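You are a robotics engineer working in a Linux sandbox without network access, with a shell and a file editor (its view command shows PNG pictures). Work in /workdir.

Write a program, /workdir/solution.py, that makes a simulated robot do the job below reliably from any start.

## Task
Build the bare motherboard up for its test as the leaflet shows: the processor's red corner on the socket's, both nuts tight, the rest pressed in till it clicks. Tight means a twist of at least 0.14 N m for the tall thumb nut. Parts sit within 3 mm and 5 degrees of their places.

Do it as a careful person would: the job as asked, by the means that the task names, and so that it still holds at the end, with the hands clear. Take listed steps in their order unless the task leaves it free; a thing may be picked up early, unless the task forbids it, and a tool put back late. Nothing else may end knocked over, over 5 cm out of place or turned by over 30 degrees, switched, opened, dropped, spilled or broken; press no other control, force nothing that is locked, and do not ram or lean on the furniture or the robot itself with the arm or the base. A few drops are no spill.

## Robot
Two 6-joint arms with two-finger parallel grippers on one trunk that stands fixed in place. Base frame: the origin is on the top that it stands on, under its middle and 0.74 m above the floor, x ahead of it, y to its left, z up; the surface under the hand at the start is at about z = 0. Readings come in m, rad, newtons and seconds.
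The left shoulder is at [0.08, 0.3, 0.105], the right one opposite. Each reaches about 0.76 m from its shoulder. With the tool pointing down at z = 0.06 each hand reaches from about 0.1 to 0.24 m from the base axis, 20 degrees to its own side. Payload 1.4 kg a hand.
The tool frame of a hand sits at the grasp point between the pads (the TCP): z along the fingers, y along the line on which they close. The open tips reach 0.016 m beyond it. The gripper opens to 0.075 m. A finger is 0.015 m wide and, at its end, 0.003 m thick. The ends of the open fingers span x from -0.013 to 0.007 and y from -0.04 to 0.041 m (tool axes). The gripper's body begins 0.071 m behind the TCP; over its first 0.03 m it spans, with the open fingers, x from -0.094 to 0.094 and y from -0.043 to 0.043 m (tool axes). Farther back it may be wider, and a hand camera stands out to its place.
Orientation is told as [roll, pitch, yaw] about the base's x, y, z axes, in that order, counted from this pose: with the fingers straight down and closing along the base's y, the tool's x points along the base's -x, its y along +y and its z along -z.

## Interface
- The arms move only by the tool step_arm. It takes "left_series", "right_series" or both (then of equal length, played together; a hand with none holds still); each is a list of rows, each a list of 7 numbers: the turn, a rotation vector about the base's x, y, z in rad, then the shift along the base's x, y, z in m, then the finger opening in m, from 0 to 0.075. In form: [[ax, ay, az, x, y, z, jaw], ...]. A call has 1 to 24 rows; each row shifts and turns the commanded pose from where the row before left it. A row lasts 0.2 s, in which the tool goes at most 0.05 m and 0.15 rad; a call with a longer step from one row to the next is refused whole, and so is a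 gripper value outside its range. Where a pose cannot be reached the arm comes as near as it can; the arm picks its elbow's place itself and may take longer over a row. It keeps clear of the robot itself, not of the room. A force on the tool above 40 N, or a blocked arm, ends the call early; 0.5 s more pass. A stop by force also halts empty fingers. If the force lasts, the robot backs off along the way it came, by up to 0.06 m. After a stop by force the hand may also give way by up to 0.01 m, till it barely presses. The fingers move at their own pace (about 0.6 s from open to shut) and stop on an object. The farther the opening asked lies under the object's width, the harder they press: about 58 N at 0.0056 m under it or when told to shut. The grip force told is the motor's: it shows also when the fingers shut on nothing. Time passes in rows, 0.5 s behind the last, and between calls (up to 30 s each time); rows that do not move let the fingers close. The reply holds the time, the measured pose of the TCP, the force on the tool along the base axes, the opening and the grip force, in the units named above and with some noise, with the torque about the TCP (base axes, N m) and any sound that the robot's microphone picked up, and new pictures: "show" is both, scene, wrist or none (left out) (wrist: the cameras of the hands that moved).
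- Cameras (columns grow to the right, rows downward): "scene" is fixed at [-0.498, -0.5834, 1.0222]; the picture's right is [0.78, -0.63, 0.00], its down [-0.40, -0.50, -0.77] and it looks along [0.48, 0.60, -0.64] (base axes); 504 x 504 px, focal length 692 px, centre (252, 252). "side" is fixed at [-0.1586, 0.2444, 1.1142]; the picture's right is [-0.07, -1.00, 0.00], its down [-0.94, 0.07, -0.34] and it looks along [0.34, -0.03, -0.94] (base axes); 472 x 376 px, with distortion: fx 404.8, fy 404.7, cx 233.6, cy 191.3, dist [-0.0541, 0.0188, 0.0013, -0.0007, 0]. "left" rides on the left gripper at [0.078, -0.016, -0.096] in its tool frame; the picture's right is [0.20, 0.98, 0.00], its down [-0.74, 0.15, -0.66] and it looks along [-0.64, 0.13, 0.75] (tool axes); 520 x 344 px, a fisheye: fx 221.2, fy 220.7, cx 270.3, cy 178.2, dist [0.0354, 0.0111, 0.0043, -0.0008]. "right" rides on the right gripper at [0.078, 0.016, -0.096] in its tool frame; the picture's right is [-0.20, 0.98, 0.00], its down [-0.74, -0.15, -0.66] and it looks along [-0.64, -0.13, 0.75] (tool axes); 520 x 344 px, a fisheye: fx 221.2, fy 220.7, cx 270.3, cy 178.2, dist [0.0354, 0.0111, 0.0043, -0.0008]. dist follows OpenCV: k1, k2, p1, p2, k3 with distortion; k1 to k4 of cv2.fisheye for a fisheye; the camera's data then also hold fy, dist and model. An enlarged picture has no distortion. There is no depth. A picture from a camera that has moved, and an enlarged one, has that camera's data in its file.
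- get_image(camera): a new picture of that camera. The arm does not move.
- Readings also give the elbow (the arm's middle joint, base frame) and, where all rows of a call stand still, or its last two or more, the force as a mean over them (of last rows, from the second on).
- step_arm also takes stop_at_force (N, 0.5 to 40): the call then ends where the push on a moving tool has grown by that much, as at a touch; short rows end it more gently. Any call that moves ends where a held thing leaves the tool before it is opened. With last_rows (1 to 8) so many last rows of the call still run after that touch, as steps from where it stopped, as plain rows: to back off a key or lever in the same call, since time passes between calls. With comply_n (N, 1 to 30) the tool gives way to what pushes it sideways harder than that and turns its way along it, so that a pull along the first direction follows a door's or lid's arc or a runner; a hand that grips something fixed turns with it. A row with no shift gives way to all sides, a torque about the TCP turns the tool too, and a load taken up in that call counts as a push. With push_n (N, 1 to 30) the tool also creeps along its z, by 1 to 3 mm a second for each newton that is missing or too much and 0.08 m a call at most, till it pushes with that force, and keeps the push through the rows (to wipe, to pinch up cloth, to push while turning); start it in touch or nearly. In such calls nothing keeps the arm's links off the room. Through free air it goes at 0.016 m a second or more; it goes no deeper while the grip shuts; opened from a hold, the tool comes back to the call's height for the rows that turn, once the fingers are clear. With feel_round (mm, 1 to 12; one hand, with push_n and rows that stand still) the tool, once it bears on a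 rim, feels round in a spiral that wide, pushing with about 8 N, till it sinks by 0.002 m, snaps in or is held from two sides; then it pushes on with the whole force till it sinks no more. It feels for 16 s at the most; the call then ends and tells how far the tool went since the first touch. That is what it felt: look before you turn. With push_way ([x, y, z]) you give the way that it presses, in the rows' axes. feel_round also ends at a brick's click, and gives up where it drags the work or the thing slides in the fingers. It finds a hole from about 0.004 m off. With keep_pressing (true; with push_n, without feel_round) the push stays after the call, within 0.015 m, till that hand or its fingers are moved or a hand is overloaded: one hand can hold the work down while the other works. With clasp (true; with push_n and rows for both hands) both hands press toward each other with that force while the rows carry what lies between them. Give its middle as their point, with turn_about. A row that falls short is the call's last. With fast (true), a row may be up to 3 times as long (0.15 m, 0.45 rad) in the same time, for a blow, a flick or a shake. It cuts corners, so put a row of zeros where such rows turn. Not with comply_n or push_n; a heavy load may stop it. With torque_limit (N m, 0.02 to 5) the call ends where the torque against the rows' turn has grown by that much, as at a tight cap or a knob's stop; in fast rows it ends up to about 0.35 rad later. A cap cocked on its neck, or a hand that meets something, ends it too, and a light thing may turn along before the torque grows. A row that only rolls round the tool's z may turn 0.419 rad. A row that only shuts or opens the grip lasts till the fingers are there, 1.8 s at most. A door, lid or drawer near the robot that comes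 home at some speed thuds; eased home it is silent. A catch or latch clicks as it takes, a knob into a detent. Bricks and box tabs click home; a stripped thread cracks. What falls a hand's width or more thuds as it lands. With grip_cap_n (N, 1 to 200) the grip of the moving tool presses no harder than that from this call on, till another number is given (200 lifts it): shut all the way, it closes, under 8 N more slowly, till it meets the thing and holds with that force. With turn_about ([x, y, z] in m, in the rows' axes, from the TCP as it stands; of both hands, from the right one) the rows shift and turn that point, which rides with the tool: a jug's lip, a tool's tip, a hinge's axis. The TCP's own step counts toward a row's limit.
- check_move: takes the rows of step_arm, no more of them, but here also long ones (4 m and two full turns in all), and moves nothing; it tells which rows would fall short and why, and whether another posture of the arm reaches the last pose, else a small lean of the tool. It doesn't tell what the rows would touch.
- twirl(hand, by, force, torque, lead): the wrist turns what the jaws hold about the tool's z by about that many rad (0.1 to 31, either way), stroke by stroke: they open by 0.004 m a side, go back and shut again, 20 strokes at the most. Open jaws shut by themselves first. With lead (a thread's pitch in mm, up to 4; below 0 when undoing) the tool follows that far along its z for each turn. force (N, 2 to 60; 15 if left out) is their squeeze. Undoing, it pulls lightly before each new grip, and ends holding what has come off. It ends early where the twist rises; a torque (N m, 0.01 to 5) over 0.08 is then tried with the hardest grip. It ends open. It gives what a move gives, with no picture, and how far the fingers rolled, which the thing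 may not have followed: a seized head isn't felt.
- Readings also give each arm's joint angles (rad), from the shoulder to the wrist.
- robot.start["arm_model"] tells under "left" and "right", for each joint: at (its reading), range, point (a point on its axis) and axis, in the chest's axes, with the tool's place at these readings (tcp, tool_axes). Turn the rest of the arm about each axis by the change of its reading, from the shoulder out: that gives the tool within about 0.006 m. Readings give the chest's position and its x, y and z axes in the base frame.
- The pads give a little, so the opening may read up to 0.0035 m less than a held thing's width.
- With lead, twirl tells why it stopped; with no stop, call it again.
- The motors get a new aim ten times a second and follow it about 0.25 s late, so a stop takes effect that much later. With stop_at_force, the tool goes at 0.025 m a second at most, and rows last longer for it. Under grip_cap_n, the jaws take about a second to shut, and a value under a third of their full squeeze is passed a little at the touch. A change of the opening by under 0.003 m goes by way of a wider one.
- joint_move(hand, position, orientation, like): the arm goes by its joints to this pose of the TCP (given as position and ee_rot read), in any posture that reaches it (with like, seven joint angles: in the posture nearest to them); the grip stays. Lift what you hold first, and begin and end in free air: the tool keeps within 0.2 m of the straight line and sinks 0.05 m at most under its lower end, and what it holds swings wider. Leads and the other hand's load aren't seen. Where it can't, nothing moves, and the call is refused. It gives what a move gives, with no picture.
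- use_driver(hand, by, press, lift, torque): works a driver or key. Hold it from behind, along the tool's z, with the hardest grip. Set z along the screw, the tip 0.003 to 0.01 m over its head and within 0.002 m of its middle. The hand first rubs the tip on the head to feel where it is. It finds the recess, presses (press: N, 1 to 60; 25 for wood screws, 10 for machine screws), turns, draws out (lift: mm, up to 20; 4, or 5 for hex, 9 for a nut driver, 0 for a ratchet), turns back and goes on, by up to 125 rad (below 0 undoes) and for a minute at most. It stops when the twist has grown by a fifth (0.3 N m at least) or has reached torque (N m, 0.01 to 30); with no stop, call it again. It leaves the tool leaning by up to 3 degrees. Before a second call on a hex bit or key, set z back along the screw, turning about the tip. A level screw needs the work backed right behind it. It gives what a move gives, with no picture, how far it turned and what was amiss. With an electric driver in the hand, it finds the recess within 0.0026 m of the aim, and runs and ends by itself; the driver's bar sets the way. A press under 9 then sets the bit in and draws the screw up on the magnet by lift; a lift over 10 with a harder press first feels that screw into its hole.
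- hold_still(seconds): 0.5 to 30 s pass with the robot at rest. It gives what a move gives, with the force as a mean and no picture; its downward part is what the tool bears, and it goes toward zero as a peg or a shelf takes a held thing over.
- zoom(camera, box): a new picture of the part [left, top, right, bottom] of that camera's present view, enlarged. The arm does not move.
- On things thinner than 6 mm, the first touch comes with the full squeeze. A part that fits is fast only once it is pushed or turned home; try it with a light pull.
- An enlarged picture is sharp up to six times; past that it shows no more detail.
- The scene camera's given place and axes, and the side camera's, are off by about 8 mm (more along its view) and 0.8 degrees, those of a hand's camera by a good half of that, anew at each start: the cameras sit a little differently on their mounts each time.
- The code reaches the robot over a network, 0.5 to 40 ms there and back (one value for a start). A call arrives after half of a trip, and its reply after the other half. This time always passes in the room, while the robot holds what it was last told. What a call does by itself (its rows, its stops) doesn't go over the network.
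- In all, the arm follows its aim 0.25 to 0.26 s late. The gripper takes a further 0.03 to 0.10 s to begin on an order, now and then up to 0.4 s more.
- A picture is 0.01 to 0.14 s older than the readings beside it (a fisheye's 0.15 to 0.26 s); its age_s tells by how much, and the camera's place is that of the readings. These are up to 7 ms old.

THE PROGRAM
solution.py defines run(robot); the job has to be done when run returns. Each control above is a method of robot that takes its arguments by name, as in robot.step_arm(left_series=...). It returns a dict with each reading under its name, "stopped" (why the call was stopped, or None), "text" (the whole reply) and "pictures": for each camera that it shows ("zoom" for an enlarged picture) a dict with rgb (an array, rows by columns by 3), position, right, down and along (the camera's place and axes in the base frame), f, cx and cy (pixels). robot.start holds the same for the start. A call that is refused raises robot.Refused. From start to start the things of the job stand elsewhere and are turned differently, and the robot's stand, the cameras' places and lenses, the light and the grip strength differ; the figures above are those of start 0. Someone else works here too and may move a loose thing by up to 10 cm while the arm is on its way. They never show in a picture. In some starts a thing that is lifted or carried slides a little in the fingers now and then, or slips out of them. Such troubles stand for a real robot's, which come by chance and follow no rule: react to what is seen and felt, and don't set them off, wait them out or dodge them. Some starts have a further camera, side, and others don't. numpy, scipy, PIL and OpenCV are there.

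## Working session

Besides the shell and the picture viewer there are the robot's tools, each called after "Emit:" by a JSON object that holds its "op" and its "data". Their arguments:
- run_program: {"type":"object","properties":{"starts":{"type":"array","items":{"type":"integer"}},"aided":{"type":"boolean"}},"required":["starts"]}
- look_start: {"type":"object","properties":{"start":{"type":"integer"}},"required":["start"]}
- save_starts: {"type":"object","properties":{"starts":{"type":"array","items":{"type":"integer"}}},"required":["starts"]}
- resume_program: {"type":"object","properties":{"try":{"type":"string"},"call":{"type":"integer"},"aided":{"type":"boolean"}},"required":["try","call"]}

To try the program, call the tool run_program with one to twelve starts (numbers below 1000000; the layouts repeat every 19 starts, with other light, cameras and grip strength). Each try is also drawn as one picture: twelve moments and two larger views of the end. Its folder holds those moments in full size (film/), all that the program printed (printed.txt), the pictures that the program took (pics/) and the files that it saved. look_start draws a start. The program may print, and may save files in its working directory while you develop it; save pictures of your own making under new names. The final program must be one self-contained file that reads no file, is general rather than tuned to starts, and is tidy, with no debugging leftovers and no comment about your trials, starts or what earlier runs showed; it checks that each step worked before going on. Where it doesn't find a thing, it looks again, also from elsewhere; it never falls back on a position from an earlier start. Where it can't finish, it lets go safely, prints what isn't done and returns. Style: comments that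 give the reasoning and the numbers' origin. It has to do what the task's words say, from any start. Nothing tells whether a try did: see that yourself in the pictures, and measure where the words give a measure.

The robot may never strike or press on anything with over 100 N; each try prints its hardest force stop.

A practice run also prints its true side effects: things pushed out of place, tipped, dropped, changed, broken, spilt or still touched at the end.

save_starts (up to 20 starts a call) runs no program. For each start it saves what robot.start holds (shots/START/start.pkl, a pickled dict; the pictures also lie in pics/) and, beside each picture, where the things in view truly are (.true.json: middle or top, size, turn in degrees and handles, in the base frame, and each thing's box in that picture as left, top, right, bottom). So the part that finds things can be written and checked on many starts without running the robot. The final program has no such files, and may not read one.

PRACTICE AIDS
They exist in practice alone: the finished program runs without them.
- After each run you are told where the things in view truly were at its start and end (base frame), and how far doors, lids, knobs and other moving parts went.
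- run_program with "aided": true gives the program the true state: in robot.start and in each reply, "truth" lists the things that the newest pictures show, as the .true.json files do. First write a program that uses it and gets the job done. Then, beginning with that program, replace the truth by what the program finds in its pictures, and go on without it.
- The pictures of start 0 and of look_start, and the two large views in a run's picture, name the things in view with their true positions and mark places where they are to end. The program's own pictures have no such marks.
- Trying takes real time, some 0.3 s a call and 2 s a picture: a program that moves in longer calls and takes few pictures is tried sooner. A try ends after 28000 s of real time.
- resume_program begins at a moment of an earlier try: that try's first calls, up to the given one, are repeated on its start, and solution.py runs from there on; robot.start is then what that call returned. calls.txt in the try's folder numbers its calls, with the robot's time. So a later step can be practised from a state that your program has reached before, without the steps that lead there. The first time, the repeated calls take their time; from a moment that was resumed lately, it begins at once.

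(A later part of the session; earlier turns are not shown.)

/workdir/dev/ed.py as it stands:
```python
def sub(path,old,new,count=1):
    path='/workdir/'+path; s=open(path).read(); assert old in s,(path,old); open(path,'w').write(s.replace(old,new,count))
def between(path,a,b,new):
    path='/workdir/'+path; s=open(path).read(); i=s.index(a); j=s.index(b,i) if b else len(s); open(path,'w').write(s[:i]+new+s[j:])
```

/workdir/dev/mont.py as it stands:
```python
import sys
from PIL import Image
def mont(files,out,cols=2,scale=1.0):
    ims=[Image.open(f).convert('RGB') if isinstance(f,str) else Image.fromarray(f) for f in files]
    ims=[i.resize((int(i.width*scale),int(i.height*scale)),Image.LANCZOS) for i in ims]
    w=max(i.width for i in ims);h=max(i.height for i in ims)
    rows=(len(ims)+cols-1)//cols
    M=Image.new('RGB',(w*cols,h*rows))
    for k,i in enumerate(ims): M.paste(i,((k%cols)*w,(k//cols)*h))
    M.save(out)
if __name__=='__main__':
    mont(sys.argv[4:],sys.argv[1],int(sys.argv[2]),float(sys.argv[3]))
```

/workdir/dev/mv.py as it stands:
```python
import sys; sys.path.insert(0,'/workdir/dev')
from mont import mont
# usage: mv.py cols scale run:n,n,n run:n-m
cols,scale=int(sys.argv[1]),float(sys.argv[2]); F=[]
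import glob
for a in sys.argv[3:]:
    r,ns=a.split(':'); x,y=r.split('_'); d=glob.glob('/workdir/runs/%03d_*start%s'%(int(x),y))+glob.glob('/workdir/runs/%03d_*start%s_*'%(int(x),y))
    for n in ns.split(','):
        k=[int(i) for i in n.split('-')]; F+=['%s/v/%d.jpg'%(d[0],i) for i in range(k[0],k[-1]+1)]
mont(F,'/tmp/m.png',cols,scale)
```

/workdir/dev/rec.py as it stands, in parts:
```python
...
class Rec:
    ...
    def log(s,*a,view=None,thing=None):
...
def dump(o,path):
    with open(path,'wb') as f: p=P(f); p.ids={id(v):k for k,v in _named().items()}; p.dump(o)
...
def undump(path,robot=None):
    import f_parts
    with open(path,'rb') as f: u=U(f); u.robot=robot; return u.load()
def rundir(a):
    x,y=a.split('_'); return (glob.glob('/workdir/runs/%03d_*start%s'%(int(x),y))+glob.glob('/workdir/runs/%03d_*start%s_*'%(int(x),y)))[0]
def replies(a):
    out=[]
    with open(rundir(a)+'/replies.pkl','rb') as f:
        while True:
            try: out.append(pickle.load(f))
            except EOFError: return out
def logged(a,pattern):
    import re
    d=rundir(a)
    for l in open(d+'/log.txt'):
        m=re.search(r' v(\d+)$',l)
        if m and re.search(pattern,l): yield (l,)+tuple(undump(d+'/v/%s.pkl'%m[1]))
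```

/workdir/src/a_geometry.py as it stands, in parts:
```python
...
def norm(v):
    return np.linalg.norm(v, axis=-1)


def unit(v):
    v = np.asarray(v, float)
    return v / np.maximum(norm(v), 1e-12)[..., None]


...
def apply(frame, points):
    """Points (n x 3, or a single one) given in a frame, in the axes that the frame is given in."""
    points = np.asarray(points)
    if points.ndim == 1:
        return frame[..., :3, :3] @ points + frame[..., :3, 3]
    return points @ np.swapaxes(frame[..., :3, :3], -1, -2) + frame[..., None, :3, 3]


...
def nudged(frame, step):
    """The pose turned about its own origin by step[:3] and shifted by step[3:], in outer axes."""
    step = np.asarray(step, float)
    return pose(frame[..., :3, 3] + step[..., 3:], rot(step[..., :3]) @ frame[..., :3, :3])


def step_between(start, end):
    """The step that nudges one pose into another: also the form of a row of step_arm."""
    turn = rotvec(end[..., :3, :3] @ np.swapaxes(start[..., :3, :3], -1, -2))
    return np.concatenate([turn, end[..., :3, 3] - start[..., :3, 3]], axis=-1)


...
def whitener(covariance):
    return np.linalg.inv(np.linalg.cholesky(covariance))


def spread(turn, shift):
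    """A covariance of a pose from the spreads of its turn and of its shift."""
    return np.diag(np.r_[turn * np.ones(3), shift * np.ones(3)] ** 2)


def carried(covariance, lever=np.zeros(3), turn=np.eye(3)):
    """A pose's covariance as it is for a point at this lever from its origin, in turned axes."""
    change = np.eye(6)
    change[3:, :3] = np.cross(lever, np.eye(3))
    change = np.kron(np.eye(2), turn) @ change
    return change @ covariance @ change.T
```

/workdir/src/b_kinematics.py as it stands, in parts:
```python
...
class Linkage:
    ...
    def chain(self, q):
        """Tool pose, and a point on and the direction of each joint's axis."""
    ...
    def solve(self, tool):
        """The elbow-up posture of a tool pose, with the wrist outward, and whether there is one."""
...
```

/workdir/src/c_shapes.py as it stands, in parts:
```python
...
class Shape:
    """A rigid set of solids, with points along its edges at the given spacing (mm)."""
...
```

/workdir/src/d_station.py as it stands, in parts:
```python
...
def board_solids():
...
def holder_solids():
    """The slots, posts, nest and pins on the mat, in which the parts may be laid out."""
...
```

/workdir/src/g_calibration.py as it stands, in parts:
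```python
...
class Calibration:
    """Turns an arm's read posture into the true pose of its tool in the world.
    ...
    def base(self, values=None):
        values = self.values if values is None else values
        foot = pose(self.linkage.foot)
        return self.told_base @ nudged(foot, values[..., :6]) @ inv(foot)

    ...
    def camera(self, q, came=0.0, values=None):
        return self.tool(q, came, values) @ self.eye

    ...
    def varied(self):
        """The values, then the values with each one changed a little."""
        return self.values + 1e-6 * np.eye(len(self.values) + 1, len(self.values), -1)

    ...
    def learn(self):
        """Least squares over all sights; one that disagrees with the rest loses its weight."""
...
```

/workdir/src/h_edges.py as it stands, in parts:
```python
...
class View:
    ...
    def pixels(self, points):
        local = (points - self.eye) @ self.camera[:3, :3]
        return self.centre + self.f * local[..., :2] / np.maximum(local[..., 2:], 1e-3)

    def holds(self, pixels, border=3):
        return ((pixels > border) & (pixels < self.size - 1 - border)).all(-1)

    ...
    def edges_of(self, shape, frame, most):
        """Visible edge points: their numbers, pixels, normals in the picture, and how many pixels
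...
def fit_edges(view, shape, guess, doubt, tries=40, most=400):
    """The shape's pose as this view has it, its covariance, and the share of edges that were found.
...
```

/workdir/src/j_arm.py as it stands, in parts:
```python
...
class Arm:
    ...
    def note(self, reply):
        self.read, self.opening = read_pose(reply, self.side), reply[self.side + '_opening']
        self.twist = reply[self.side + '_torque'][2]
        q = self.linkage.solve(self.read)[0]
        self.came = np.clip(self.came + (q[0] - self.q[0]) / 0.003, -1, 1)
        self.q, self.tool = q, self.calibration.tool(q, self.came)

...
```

```bash
cd /workdir
grep -h survey runs/009_start3/log.txt | head -30 | awk '{print $5,$8,$9}' | tr '\n' ';'; python3 dev/mv.py 5 0.7 9_3:1-20
```

```text
left 326.2 v1;left 274.5 v2;left 257.4 v3;left 283.7 v4;left 242.0 v5;left 366.5 v6;left 378.0 v7;left 322.2 v8;left 339.9 v9;left 444.4 v10;left 424.8 v11;right 345.2 v12;right 305.6 v13;right 242.0 v14;right 346.6 v15;right 374.1 v16;right 388.5 v17;
```

View /tmp/m.png

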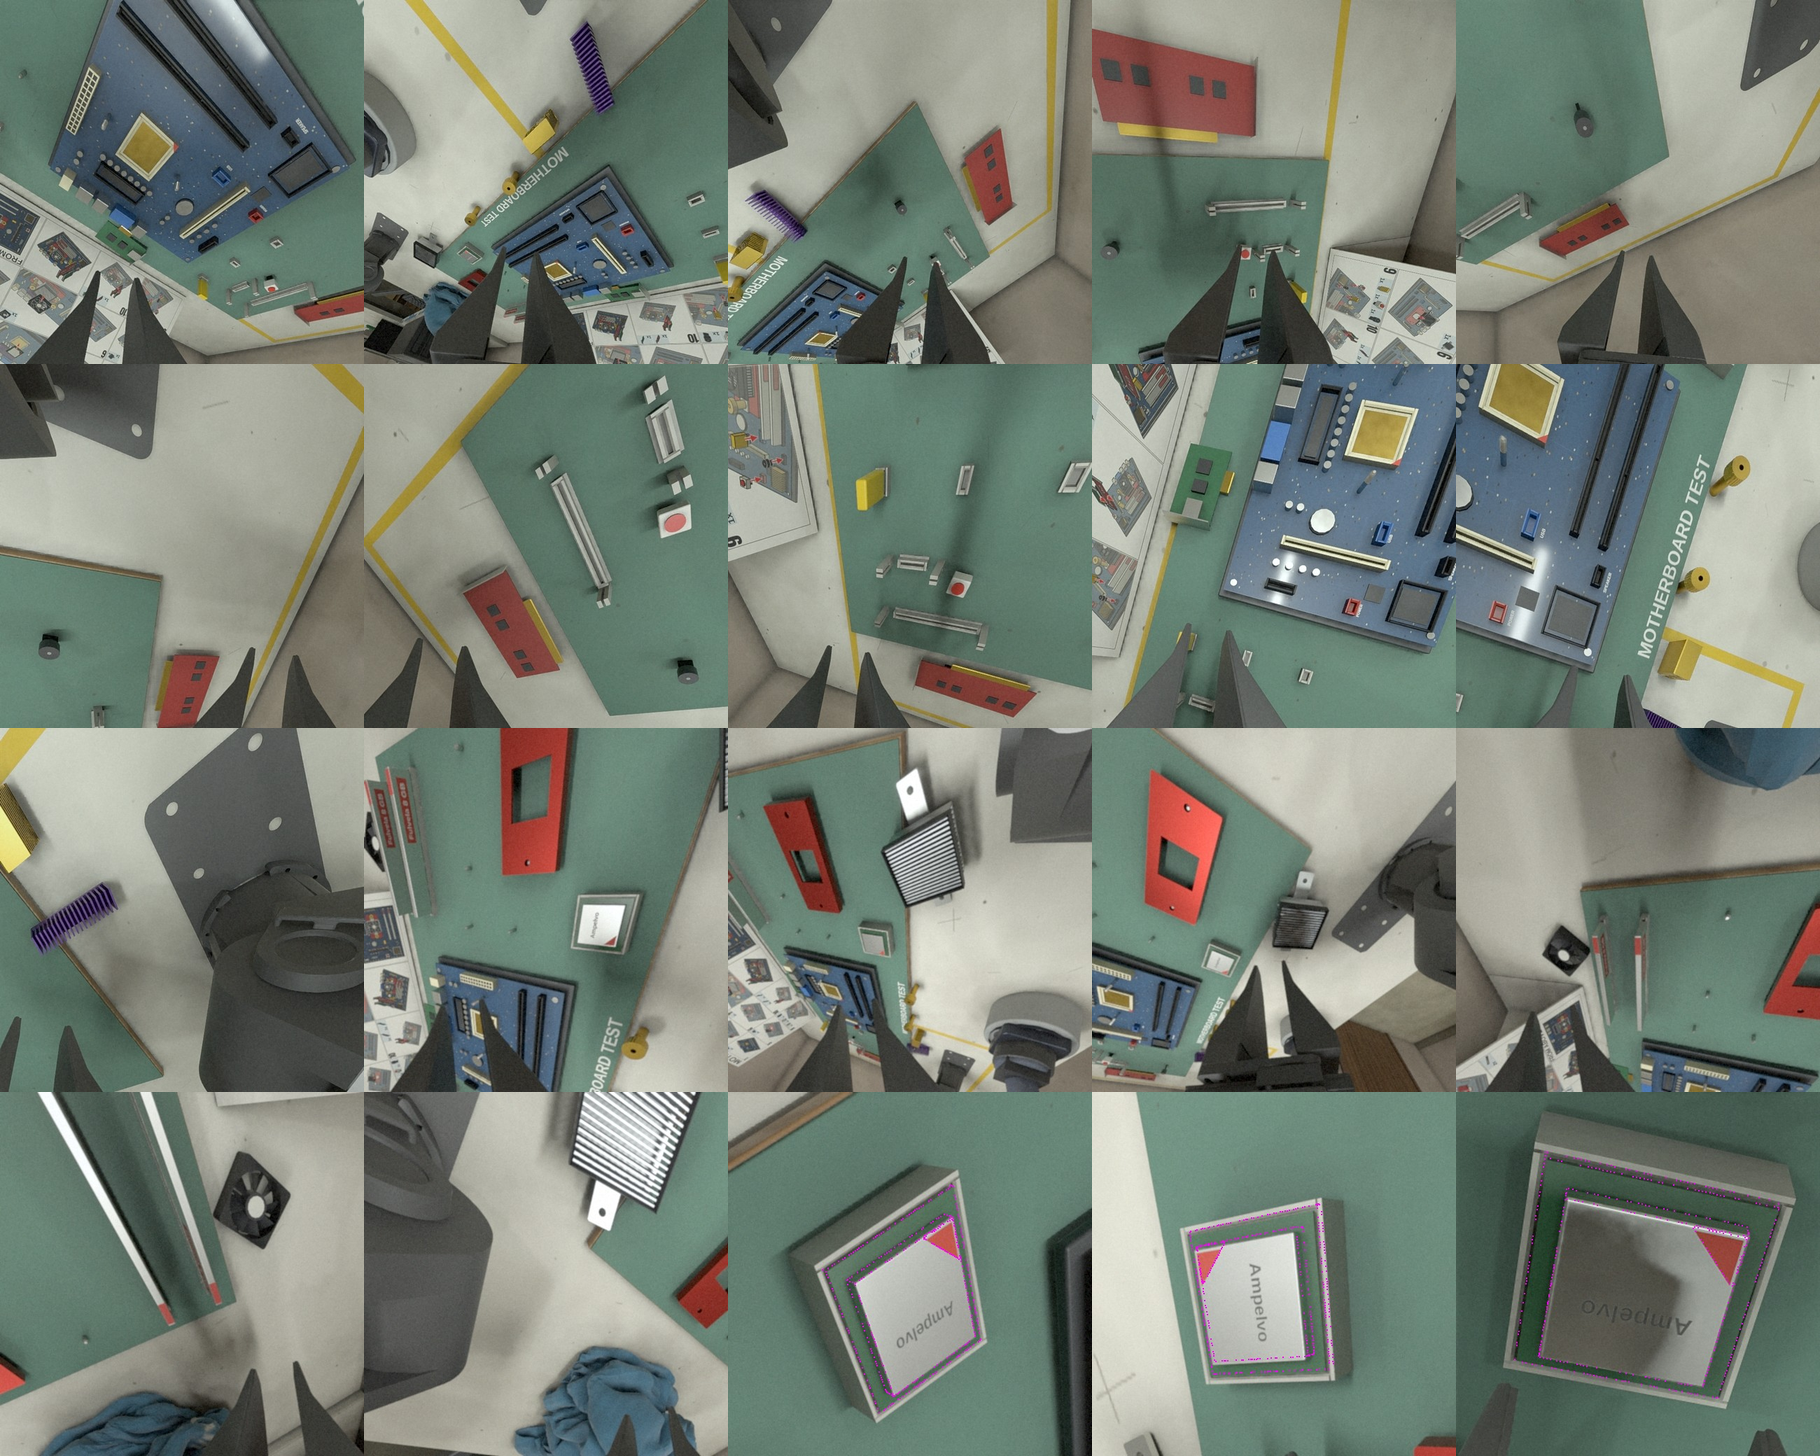

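```bash
cd /workdir && cat dev/calchk.py; cat dev/data.py; cat dev/tposes.py | cut -c1-300; ls runs | tr '\n' ' '
```

```text
import sys; sys.path.insert(0,'/workdir/dev')
from rec import *
from m_handle import *
import re
np.set_printoptions(precision=1,suppress=True,linewidth=200)
ALL=Shape(board_solids()+holder_solids()+MAT.solids,1.5)
out={}
for s in (0,1,2,3,5,6,7,8,10,11,12,13):
    d=rundir('9_%d'%s); R=replies('9_%d'%s); b=undump(sorted(glob.glob(d+'/ck_*[0-9].pkl'),key=lambda f:int(f.split('_')[-1][:-4]))[0])
    want={int(m[1]):(m[2],int(m[3])) for m in re.finditer(r'#(\d+) .* survey (\w+) .* v(\d+)',open(d+'/log.txt').read())}
    for a in b.arms: out[s,a.side]=dict(cal=a.calibration,extra=[])
    for i,(n,kw,r) in enumerate(R[:max(want)],1):
        if 'time_s' in r:
            for a in b.arms: a.note(r)
        if i in want:
            a=b.arms[want[i][0]=='right']; v=undump(d+'/v/%d.pkl'%want[i][1])[0]; v.blockers=[x for x in v.blockers if x[0] not in (BOARD,HOLDERS,MAT,TABLE)]
            seen,left,q=fit_edges(v,ALL,np.eye(4),carried(spread(.015,.003),-v.eye),200,900)
            cam=inv(seen)@v.camera; D=carried(left,v.eye)
            if q>.6 and np.sqrt(np.trace(D[3:,3:]))<.0015: out[s,a.side]['extra'].append((a.q,a.came,cam,D,step_between(v.camera,cam),np.sqrt(np.diag(v.doubt))))
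    for a in b.arms:
        E=out[s,a.side]['extra']; print(s,a.side,'hand',a.calibration.values[6:12]*1e3,'off',a.calibration.values[12:18]*1e3,'err mrad',np.array([norm(e[4][:3]) for e in E]).round(3)*1e3)
dump(out,'/workdir/dev/calchk.pkl')
import sys,pickle; sys.path.insert(0,'/workdir/src'); sys.path.insert(0,'/workdir/dev')
from b_kinematics import *
from mont import mont
np.set_printoptions(precision=4,suppress=True,linewidth=170)
def load(s,run='004'): return pickle.load(open(f'/workdir/runs/{run}_start{s}/log.pkl','rb'))
def start(s): return pickle.load(open(f'/workdir/shots/{s}/start.pkl','rb'))
def campose(p):
    R=np.array([p['right'],p['down'],p['along']]).T; u,_,v=np.linalg.svd(R)
    return pose(p['position'],u@v)
"""rough true poses of all parts for each layout, for offline planner tests"""
from data import *
from f_parts import *
from pcal import truth,board_at
NAMES={'test processor':PROCESSOR,'socket frame':FRAME,'heat sink cooler':COOLER,'tall thumb nut':NUT,'clip-on fan':FAN,'silver memory stick':MEMORY,'square heat sink':SQUARE_SINK,'long heat sink':LONG_SINK,'boot stick':BOOT_STICK,'start button plug':BUTTON,'buzzer':BUZZER,'graphics card':GRAPHICS_C
if __name__=='__main__':
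    import json,glob
    for s in (1,3,8,12,16):
        for f in sorted(glob.glob(f'/workdir/shots/{s}/pics/*scene.true.json')):
            for t in json.load(open(f))['things']:
                if 'card' in t['name'] or t.get('tilt',0)>5: print(s,t)
002_start0 003_start0 003_start1 003_start2 003_start3 004_start0 004_start1 004_start12 004_start16 004_start2 004_start3 005_start11 005_start13 005_start26 005_start4 005_start7 005_start9 006_start14 006_start15 006_start23 006_start26 006_start33 006_start4 006_start42 006_start7 006_start80 007_start11 007_start9 008_start13 008_start17 008_start6 008_start9 009_start0 009_start1 009_start10 009_start11 009_start12 009_start13 009_start2 009_start3 009_start5 009_start6 009_start7 009_start8 010_start8 011_start8 012_start8 013_start8 
```

```bash
cd /workdir && cat > /tmp/a.py <<'E'
import sys; sys.path.insert(0,'/workdir/dev')
from exp2 import *
ims=[]
xs=np.arange(330,-400,-1.25); ys=np.arange(540,-560,-1.25)
P=np.stack(np.meshgrid(xs,ys,[0],indexing='ij'),-1)[:,:,0]*MM
for s in (3,11,7,0):
    out=np.zeros(P.shape,np.uint8); best=np.zeros(P.shape[:2])
    for l,v,t in logged('9_%d'%s,'survey'):
        uv=v.pixels(P); w=v.holds(uv)*v.f/norm(P-v.eye)**2*(uv[...,1]<330); im=cv2.remap(v.rgb,uv.astype(np.float32),None,1); m=w>best; out[m]=im[m]; best[m]=w[m]
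    out=((out/255)**.7*255).astype(np.uint8)
    for x in range(-300,301,100): cv2.putText(out,str(x),(0,int((330-x)/1.25)+4),0,.4,(255,0,0)); out[int((330-x)/1.25),::4]=(255,0,0)
    for y in range(-500,501,100): cv2.putText(out,str(y),(int((540-y)/1.25)-12,12),0,.4,(255,0,0)); out[::4,int((540-y)/1.25)]=(255,0,0)
    ims.append(out)
cv2.imwrite('/tmp/m.png',np.vstack([np.hstack(ims[:2]),np.hstack(ims[2:])])[...,::-1])
E
OMP_NUM_THREADS=1 python3 /tmp/a.py
```

```text
(no output)
```

View /tmp/m.png

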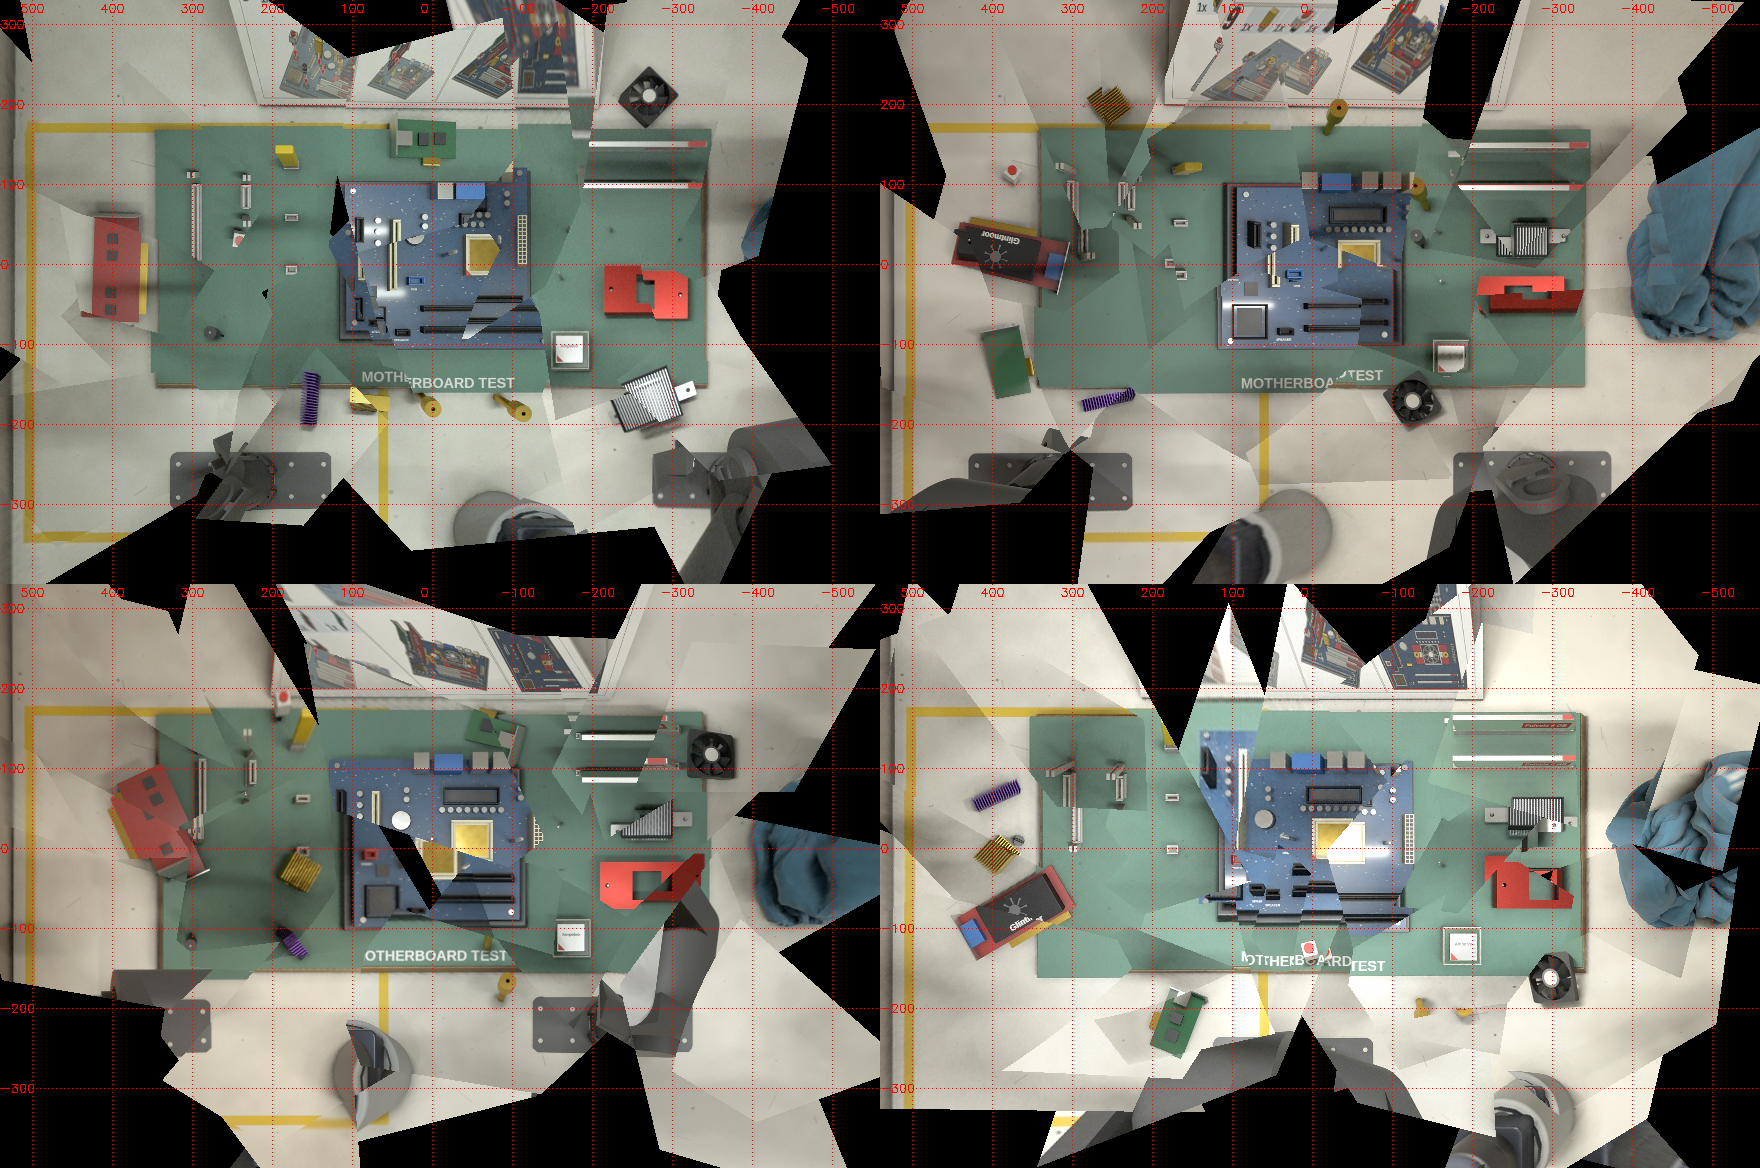

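```bash
cd /workdir && cat > dev/calchk.py <<'E'
import sys; sys.path.insert(0,'/workdir/dev')
from rec import *
from m_handle import *
import re
np.set_printoptions(precision=1,suppress=True,linewidth=200)
ALL=Shape(board_solids()+holder_solids()+MAT.solids,1.5)
out={}
for run in ['9_%d'%s for s in (0,1,2,3,5,6,7,8,10,11,12,13)]+['8_%d'%s for s in (6,9,13,17)]:
    d=rundir(run); R=replies(run); b=undump(sorted(glob.glob(d+'/ck_*[0-9].pkl'),key=lambda f:int(f.split('_')[-1][:-4]))[-1])
    want={int(m[1]):(m[2],int(m[3])) for m in re.finditer(r'#(\d+) \S+ \S+ (survey|inspect|take|hold|seated|stroke).* v(\d+)',open(d+'/log.txt').read())}
    for a in b.arms: out[run,a.side]=dict(cal=a.calibration,S=[]); a.c6=np.zeros(6); a.A=None
    for i,(n,kw,r) in enumerate(R,1):
        if 'time_s' in r:
            for a in b.arms:
                T0,q0=a.read,a.q; a.note(r); rows=kw.get(a.side+'_series')
                if rows and a.A is not None:
                    T=[a.read]
                    for row in rows[::-1]: T.append(nudged(T[-1],-np.array(row[:6])))
                    qs=a.linkage.solve(np.array(T[::-1]))[0]; qs[0]=q0
                    for dq in np.diff(qs,axis=0): a.c6=np.clip(a.c6+dq/.003,-1,1)
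                a.A=1
        if n!='zoom' or kw['camera'] not in('left','right'): continue
        a=b.arms[kw['camera']=='right']; S=out[run,a.side]['S']
        old=[x for x in a.calibration.sights if np.abs(x[0]-a.q).max()<1e-9]
        if old and i not in want:
            W=old[0][3]; cam=old[0][2]; D=np.linalg.inv(W.T@W)-.999*carried(Arm.WOBBLE,cam[:3,3]-(cam@inv(a.calibration.eye))[:3,3]); w,U=np.linalg.eigh(D)
            if w.min()<0: D=carried(spread(.0008,.0001),cam[:3,3])
            S.append(dict(i=i,tag='board',q=a.q,came=a.came,c6=a.c6,cam=cam,D=D))
        elif i in want:
            v=undump(d+'/v/%d.pkl'%want[i][1]); v,th=v; v.blockers=[x for x in v.blockers if x[0] not in (BOARD,HOLDERS,MAT,TABLE)]+([th] if th else [])
            if len(v.edges_of(ALL,np.eye(4),900)[0])<150 or (S and np.abs(S[-1]['q']-a.q).max()<.1): continue
            seen,left,q=fit_edges(v,ALL,np.eye(4),carried(spread(.015,.003),-v.eye),200,900)
            cam=inv(seen)@v.camera; D=carried(left,v.eye)
            if q>.65 and np.sqrt(np.trace(D[3:,3:]))<.002: S.append(dict(i=i,tag=want[i][0],v=want[i][1],q=a.q,came=a.came,c6=a.c6,cam=cam,D=D))
    print(run,[len(out[run,a.side]['S']) for a in b.arms],end='; ')
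dump(out,'/workdir/dev/calchk.pkl')
E
OMP_NUM_THREADS=1 python3 dev/calchk.py
cat > dev/calml.py <<'E'
import sys; sys.path.insert(0,'/workdir/dev')
from rec import *
from m_handle import *
from scipy.optimize import minimize
from scipy.linalg import block_diag
import copy
np.set_printoptions(precision=2,suppress=True,linewidth=200)
out=undump('/workdir/dev/calchk.pkl'); sets=[]
for key,e in out.items():
    c=e['cal']; S=e['S']; q=np.array([s['q'] for s in S]); c6=np.array([s['c6'] for s in S]); cams=np.array([s['cam'] for s in S]); n=len(S)
    c.sights=[(s['q'],s['c6'][0],s['cam'],whitener(s['D']+spread(.002,.0004))) for s in S]; c.learn()
    C=c.camera(q,c6[:,0],c.varied()[:,None]); J=step_between(C[0],C[1:])/1e-6; r=step_between(C[0],cams)
    ok=np.array([norm(s[3]@x)<7 for s,x in zip(c.sights,r)]); y=r+np.einsum('v,vni->ni',c.values,J)
    G={}; G['base']=J[:6]*c.SPREAD[:6,None,None]/.001
    G['handrot']=J[6:9]; G['handpos']=J[9:12]; Jq=J[12:18]
    for j in range(6):
        G['off%d'%j]=Jq[j:j+1]; G['sag%d'%j]=J[30+j:31+j]; G['came%d'%j]=(Jq[j]*c6[:,j,None])[None]
        if j: G['play%d'%j]=J[36+j:37+j]
        for h in (1,2,3): G['wave%d_%d'%(h,j)]=np.array([Jq[j]*f(h*q[:,j,None]) for f in (np.sin,np.cos)])
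        G['scale%d'%j]=(Jq[j]*q[:,j,None])[None]
        G['white%d'%j]=np.eye(n)[:,:,None]*Jq[j]
    tool,pts,ax=c.linkage.chain(q); B=c.base()[:3,:3]
    G['len']=np.array([np.c_[0*pts[:,0],unit(pts[:,k+1]-pts[:,k])@B.T] for k in range(4)])
    G['skew']=np.array([np.c_[w@B.T,np.cross(w@B.T,C[0][:,:3,3]-apply(c.base(),pts[:,k+1]))] for k in range(4) for w in [unit(pts[:,k+1]-pts[:,k])]])
    G['wrot']=np.array([np.eye(n)[i][:,None]*np.eye(6)[k] for i in range(n) for k in range(3)]); G['wpos']=np.array([np.eye(n)[i][:,None]*np.eye(6)[k] for i in range(n) for k in range(3,6)])
    K={k:(lambda A:A.T@A)(v[:,ok].reshape(len(v),-1)) for k,v in G.items()}
    for t in ('board','other'): K['meas'+t]=block_diag(*[s['D']*((s['tag']=='board')==(t=='board')) for s,o in zip(S,ok) if o])*1e6
    sets.append((y[ok].ravel()*1e3,np.array(list(K.values())))); names=list(K); print(ok.sum(),'/',n,end=' ')
def f(x):
    s=np.exp(2*x); L=0; g=np.zeros(len(x))
    for y,K in sets:
        C=np.tensordot(s,K,1); Ci=np.linalg.inv(C); a=Ci@y; L+=.5*(y@a+np.linalg.slogdet(C)[1]); g+=s*np.tensordot(K,Ci-np.outer(a,a),2)
    return L,g
x0=np.log([30 if n.startswith('off') else 1 for n in names]); r=minimize(f,x0,jac=True,method='L-BFGS-B',bounds=[(-4,5)]*len(x0),options=dict(maxiter=150))
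print('\n',r.fun,' '.join('%s=%.2f'%(n,np.exp(x)) for n,x in sorted(zip(names,r.x))))
E
OMP_NUM_THREADS=1 python3 dev/calml.py
```

```text
9_0 [34, 12]; 9_1 [21, 21]; 9_2 [18, 21]; 9_3 [19, 18]; 9_5 [19, 22]; 9_6 [21, 28]; 9_7 [14, 16]; 9_8 [21, 26]; 9_10 [30, 11]; 9_11 [18, 19]; 9_12 [21, 19]; 9_13 [17, 19]; 8_6 [22, 17]; Traceback (most recent call last):
  File "/workdir/dev/calchk.py", line 9, in <module>
    d=rundir(run); R=replies(run); b=undump(sorted(glob.glob(d+'/ck_*[0-9].pkl'),key=lambda f:int(f.split('_')[-1][:-4]))[-1])
                                            ~~~~~~~~~~~~~~~~~~~~~~~~~~~~~~~~~~~~~~~~~~~~~~~~~~~~~~~~~~~~~~~~~~~~~~~~~~~~~^^^^
IndexError: list index out of range
Traceback (most recent call last):
  File "/workdir/dev/calml.py", line 10, in <module>
    c=e['cal']; S=e['S']; q=np.array([s['q'] for s in S]); c6=np.array([s['c6'] for s in S]); cams=np.array([s['cam'] for s in S]); n=len(S)
                  ~^^^^^
KeyError: 'S'
```

```bash
cd /workdir && sed -i 's/(6,9,13,17)/(6,13,17)/' dev/calchk.py && OMP_NUM_THREADS=1 python3 dev/calchk.py >/dev/null; OMP_NUM_THREADS=1 python3 dev/calml.py
```

```text
32 / 34 11 / 12 20 / 21 19 / 21 17 / 18 18 / 21 18 / 19 18 / 18 18 / 19 18 / 22 20 / 21 22 / 28 14 / 14 15 / 16 20 / 21 25 / 26 22 / 30 11 / 11 18 / 18 17 / 19 20 / 21 19 / 19 17 / 17 17 / 19 21 / 22 17 / 17 26 / 26 31 / 36 32 / 34 17 / 21 
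 3951.2691598321876 base=0.85 came0=2.06 came1=0.02 came2=0.02 came3=0.19 came4=0.40 came5=0.21 handpos=0.20 handrot=4.22 len=0.51 measboard=1.06 measother=2.54 off0=0.82 off1=7.80 off2=12.61 off3=27.02 off4=27.30 off5=46.86 play1=2.37 play2=1.01 play3=1.81 play4=2.97 play5=0.37 sag0=1.00 sag1=0.68 sag2=2.21 sag3=4.47 sag4=7.52 sag5=0.98 scale0=0.41 scale1=0.17 scale2=0.14 scale3=4.19 scale4=2.27 scale5=0.02 skew=0.50 wave1_0=0.19 wave1_1=0.29 wave1_2=0.23 wave1_3=0.75 wave1_4=0.15 wave1_5=0.34 wave2_0=0.05 wave2_1=0.16 wave2_2=0.05 wave2_3=0.03 wave2_4=0.02 wave2_5=0.11 wave3_0=0.02 wave3_1=0.82 wave3_2=0.02 wave3_3=0.05 wave3_4=0.02 wave3_5=0.02 white0=0.55 white1=0.02 white2=0.02 white3=0.02 white4=0.79 white5=0.30 wpos=0.33 wrot=0.02
```

```bash
cd /workdir && python3 - <<'E'
import sys; sys.path.insert(0,'dev')
from ed import *
sub('dev/calml.py',"    sets.append((","    GG.append({k:v[:,ok].reshape(len(v),-1) for k,v in G.items()}); bad+=[(key,s['tag'],s.get('v'),(x*1e3).round(0)) for s,x,o in zip(S,r,ok) if not o]\n    sets.append((")
sub('dev/calml.py',"sets=[]","sets=[]; GG=[]; bad=[]")
sub('dev/calml.py',"; print(ok.sum(),'/',n,end=' ')","")
open('dev/calml.py','a').write('''
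s=np.exp(2*r.x)
keys=['came0','came4','len','skew','handrot','handpos']+['%s%d'%(t,j) for t in('play','sag','scale','off') for j in range(1,6)]
for side in (0,1):
    H=0;g=0
    for (y,K),G in list(zip(sets,GG))[side::2]:
        Ci=np.linalg.inv(np.tensordot(s,K,1)); A=np.concatenate([G[k] for k in keys]); H=H+A@Ci@A.T; g=g+A@Ci@y
    H=np.linalg.inv(H+1e-3*np.eye(len(g))); m=H@g; sd=np.sqrt(np.diag(H)); nm=sum(([k]*len(GG[0][k]) for k in keys),[])
    print(' '.join('%s=%.1f(%.1f)'%x for x in zip(nm,m,sd)))
for b in bad[:45]: print(*b)
''')
E
OMP_NUM_THREADS=1 python3 dev/calml.py | tail -n +3
```

```text
came0=-2.0(0.5) came4=-0.3(0.2) len=0.5(0.7) len=-1.7(0.6) len=-1.1(0.6) len=0.6(0.5) skew=0.1(0.5) skew=0.7(0.5) skew=-0.2(0.5) skew=0.4(0.4) handrot=-3.2(1.1) handrot=3.2(1.1) handrot=-4.3(22.9) handpos=-0.1(0.1) handpos=-0.2(1.0) handpos=-0.7(0.2) play1=2.7(1.4) play2=-14.5(22.7) play3=1.7(0.5) play4=2.0(0.9) play5=-2.8(3.3) sag1=1.3(1.0) sag2=2.1(1.3) sag3=6.7(2.1) sag4=3.3(5.4) sag5=1.0(31.4) scale1=0.6(7.0) scale2=7.5(2.4) scale3=3.5(2.6) scale4=-0.1(1.9) scale5=-0.3(0.1) off1=0.2(5.6) off2=-14.5(22.7) off3=-9.7(8.0) off4=0.9(6.9) off5=-5.5(23.0)
came0=-2.1(0.5) came4=-0.1(0.2) len=1.8(0.7) len=-2.1(0.6) len=-1.7(0.6) len=-1.3(0.4) skew=2.8(0.6) skew=-0.6(0.5) skew=-1.5(0.5) skew=0.5(0.4) handrot=2.9(1.1) handrot=1.8(1.1) handrot=-2.6(23.0) handpos=-0.2(0.1) handpos=-0.1(1.0) handpos=-0.9(0.2) play1=-0.3(1.8) play2=-4.7(22.6) play3=1.8(0.6) play4=2.7(0.9) play5=0.4(3.3) sag1=2.7(0.7) sag2=-0.6(1.2) sag3=4.8(2.2) sag4=8.9(5.9) sag5=1.1(31.4) scale1=-8.6(5.2) scale2=7.7(2.3) scale3=3.6(2.5) scale4=2.3(2.0) scale5=-0.2(0.1) off1=-4.5(4.8) off2=-4.7(22.6) off3=10.3(8.0) off4=6.0(6.9) off5=-4.6(23.0)
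('9_0', 'left') inspect 21 [34. 26. 14.  5. -5. -2.]
('9_0', 'left') take 22 [ 1. 15.  3.  3.  0.  1.]
('9_0', 'right') survey 18 [-2. -6. -3.  2.  6. -5.]
('9_1', 'left') take 21 [-14. -37.  -6.  -4.   3.  -3.]
('9_1', 'right') inspect 20 [-7.  8.  3.  1.  2. -3.]
('9_1', 'right') hold 62 [-13. -20. -14.  -4.   3.   0.]
('9_2', 'left') take 21 [ -8. -38.  -7.  -4.   3.  -4.]
('9_2', 'right') inspect 20 [26. 12. -2.  3. -4.  1.]
('9_2', 'right') inspect 33 [ 8. -1.  2. -5.  1.  4.]
('9_2', 'right') take 34 [-18.  -2.   1.  -1.   1.  -2.]
('9_3', 'left') take 20 [-15. -36.  -9.  -5.   3.  -3.]
('9_5', 'left') take 22 [ -9. -40.  -5.  -4.   2.  -4.]
('9_5', 'right') board None [-10.  14. -24.   4.   5.   0.]
('9_5', 'right') board None [ 5. 15. -1.  4. -1.  2.]
('9_5', 'right') survey 18 [  4. -33.   2.  -9.  -0.  -1.]
('9_5', 'right') inspect 34 [-18. -59.   3.  -8.  -1.   6.]
('9_6', 'left') take 21 [ -8. -40.  -4.  -5.   2.  -5.]
('9_6', 'right') survey 12 [-3. -7.  2.  2.  2. -3.]
('9_6', 'right') inspect 20 [ 25.  35. -12.   7.  -4.  -2.]
('9_6', 'right') inspect 33 [  7. -14.   6.  -4.  -2.  -1.]
('9_6', 'right') inspect 39 [52.  2. -2. -1. -9. -1.]
('9_6', 'right') seated 58 [  1.  -7. -10.  -2.   3.  -3.]
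('9_6', 'right') hold 83 [13. -4.  1. -2. -2.  3.]
('9_7', 'right') inspect 19 [-14.  47.   7.   7.   2.  -2.]
('9_8', 'left') take 21 [-12. -40.  -6.  -5.   3.  -3.]
('9_8', 'right') take 34 [-20.   2.  -4.  -0.   3.  -0.]
('9_10', 'left') board None [-8.  4.  2.  2. -5. -7.]
('9_10', 'left') board None [ 5.  5.  2.  4. -2. -4.]
('9_10', 'left') board None [-2.  1.  1.  1. -4. -0.]
('9_10', 'left') board None [-7.  3. -1.  1. -6. -3.]
('9_10', 'left') inspect 22 [-21.  26.   2.   4.   3.   3.]
('9_10', 'left') take 23 [ 4. 23. -1.  4. -0.  2.]
('9_10', 'left') inspect 35 [ 2.  4. -4. -0. -3. -4.]
('9_10', 'left') inspect 62 [-14. -43.  -0.  -5.   1.  -6.]
('9_11', 'right') survey 14 [-1. -9. -0.  2.  2. -3.]
('9_11', 'right') inspect 22 [-24.  16. -12.   4.   3.  -3.]
('9_12', 'left') take 22 [ 3. 23.  2.  4. -0.  1.]
('9_13', 'right') survey 20 [ -5. -27.  -3.  -8.   2.   0.]
('9_13', 'right') inspect 22 [-38.  10.  -9.   2.   6.  -4.]
('8_6', 'left') take 35 [-11. -35.  -8.  -4.   3.  -5.]
('8_13', 'right') survey 20 [-14.  11.  -2.   2.   3.  -0.]
('8_13', 'right') inspect 37 [-10.  27.  13.   4.   3.   1.]
('8_13', 'right') take 62 [  0. -39.  -2.  -8.   0.   3.]
('8_13', 'right') inspect 67 [21. -3.  5. -2. -0.  6.]
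('8_13', 'right') take 68 [ 21. -23.  12.  -4.  -3.  -1.]
```

```bash
cd /workdir && grep -H "fingers\| cal " runs/009_start*/log.txt | sed 's/runs.009_start//; s/log.txt:#[0-9]* t[0-9]* c[0-9]*//' | awk '{printf "%s ", $0; if (NR%2==0) print ""}'; cat > /tmp/a.py <<'E'
import sys; sys.path.insert(0,'/workdir/dev')
from rec import *
from m_handle import *
out=undump('/workdir/dev/calchk.pkl')
for key in (('9_5','right'),('9_10','left')):
  for hp in (.0015,.01):
    c=out[key]['cal']; S=out[key]['S']; Calibration.SPREAD[9:12]=hp; Calibration.SPREAD[6:9]=hp*4
    c.sights=[(s['q'],s['c6'][0],s['cam'],whitener(s['D']+spread(.002,.0004))) for s in S if s['tag']=='board']; c.values*=0; c.learn(); print(key,c.values[:18]*1e3)
    print([ (s['i'],round(norm(step_between(c.camera(s['q'],s['c6'][0]),s['cam'])[3:])*1e3,1)) for s in S if s['tag']=='board'])
E
OMP_NUM_THREADS=1 python3 /tmp/a.py | sed 's/np.float64//g'
```

```text
0/ fingers right True [-0.1  1.2  7.2 -2.1 -0.9 -1.2] 0/ fingers left True [-3.8  2.4  6.5 -0.5  2.7  3.3] 
0/ cal 8 [1.1 0.4 0.5 0.1 0.3 0.1] 0/ cal 8 [0.9 1.4 1.1 0.3 0.4 0.3] 
1/ fingers right True [ 2.6  4.9  3.5 -3.  -6.   3.9] 1/ fingers left True [-0.4 -2.2  0.5 -2.7 -0.   2.5] 
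1/ cal 8 [0.5 1.  0.5 0.2 0.2 0.2] 1/ cal 8 [1.  2.1 0.5 0.2 0.2 0.2] 
10/ fingers right True [-12.8   1.5   4.4   0.2  -0.1   2. ] 10/ fingers left True [ 6.1  2.8  1.7  0.8  0.7 -6.7] 
10/ cal 8 [1.8 1.6 1.3 0.4 0.5 0.7] 10/ cal 8 [1.  0.7 0.7 0.2 0.2 0.2] 
11/ fingers right True [-2.2  1.8 -1.8  0.5 -4.7 -4.7] 11/ fingers left True [-0.5  2.4 -9.9  2.9  1.4  0.9] 
11/ cal 8 [0.9 1.7 0.9 0.2 0.2 0.1] 11/ cal 8 [1.7 1.5 0.6 0.1 0.2 0.2] 
12/ fingers right True [-8.2  1.4 -8.1 -2.4  0.5 -2.8] 12/ fingers left True [ 1.5  9.2 -3.6  4.1 -0.5 -7.3] 
12/ cal 8 [1.3 1.3 0.9 0.2 0.3 0.2] 12/ cal 8 [1.  0.9 0.8 0.1 0.1 0.1] 
13/ fingers right True [ 0.5  2.3  1.2  0.  -2.   4.5] 13/ fingers left True [ 2.9 -2.5  2.3  0.2  1.1  0.9] 
13/ cal 8 [0.6 1.2 0.8 0.1 0.1 0.1] 13/ cal 8 [1.2 1.1 0.8 0.2 0.1 0.2] 
2/ fingers right True [-2.9 -0.4  5.6 -2.4 -0.2  6.8] 2/ fingers left True [ 6.1  2.  -1.6 -6.9 -2.8  4.1] 
2/ cal 8 [1.2 1.3 0.9 0.1 0.2 0.4] 2/ cal 8 [1.1 1.6 0.5 0.2 0.1 0.2] 
3/ fingers right True [-8.2 -3.1  1.5  7.   3.9 -3.1] 3/ fingers left True [ -4.7  -6.3 -12.5   5.5  -0.7   1. ] 
3/ cal 8 [1.  0.9 0.6 0.2 0.2 0.2] 3/ cal 8 [0.8 1.2 0.5 0.2 0.2 0.2] 
5/ fingers right True [-4.5  2.6  1.1 -1.6  0.1  9.5] 5/ fingers left True [ -1.4 -18.1  -4.8  -7.5   0.3   8.4] 
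5/ cal 8 [1.5 2.3 0.5 0.2 0.2 0.2] 5/ cal 8 [2.5 3.9 4.  0.5 0.3 0.3] 
6/ fingers right True [-13.3 -10.3   0.5  -3.6  -3.    1.3] 6/ fingers left True [ 0.7 -3.5 -8.2  4.4 -5.8  0.6] 
6/ cal 8 [0.8 1.1 1.2 0.2 0.2 0.3] 6/ cal 8 [1.2 1.  0.5 0.2 0.3 0.2] 
7/ fingers right True [-8.8  1.3 -2.9 -1.9 -1.   0.3] 7/ fingers left True [-5.6  3.4 -9.5  6.3  0.3  1.7] 
7/ cal 8 [1.2 0.6 0.7 0.2 0.2 0.2] 7/ cal 8 [1.  1.5 0.8 0.2 0.3 0.3] 
8/ fingers right True [-6.1 -0.2 -0.9  2.7  0.5 -2.1] 8/ fingers left True [  0.4  -7.6 -14.2   1.9   1.5  -1.4] 
8/ cal 8 [1.2 1.3 0.8 0.2 0.2 0.1] 8/ cal 8 [1.  0.8 0.8 0.2 0.1 0.2] 
('9_5', 'right') [ -6.8 -17.7  -6.2  -5.   13.9  -0.7   1.    5.5  -1.8  -0.1   0.6  -0.3  -3.5   8.5  10.2  34.1 -45.8 -35.3]
[(83, (6.0)), (86, (0.8)), (89, (0.6)), (92, (0.4)), (95, (3.3)), (98, (1.1)), (101, (0.4)), (104, (0.1)), (193, (0.2)), (236, (0.3)), (279, (1.2))]
('9_5', 'right') [ -6.9 -17.5  -6.3  -5.   13.9  -0.8   1.1   5.8 -23.8  -0.1  -0.3  -0.4  -3.5   8.4  10.5  34.1 -45.8 -13.5]
[(83, (6.0)), (86, (0.8)), (89, (0.6)), (92, (0.4)), (95, (3.3)), (98, (1.1)), (101, (0.4)), (104, (0.2)), (193, (0.2)), (236, (0.3)), (279, (1.2))]
('9_10', 'left') [ -4.1  -7.7 -11.3 -16.5  11.3   4.1  -3.8   4.5  -0.8  -2.6   0.5  -0.5  -6.3  -5.2  18.7 -44.9 -25.1 -11. ]
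[(22, (3.5)), (26, (1.5)), (29, (0.8)), (32, (0.7)), (35, (0.9)), (38, (0.6)), (41, (0.6)), (47, (1.3)), (157, (0.5)), (242, (1.4)), (288, (2.2))]
('9_10', 'left') [ -4.   -7.3 -11.4 -16.3  11.3   4.1  -3.9   4.9  -7.8  -2.8   0.2  -1.2  -6.4  -6.3  22.7 -47.7 -25.3  -4.3]
[(22, (3.5)), (26, (1.5)), (29, (0.9)), (32, (0.7)), (35, (0.9)), (38, (0.6)), (41, (0.6)), (47, (1.3)), (157, (0.6)), (242, (1.4)), (288, (2.1))]
```

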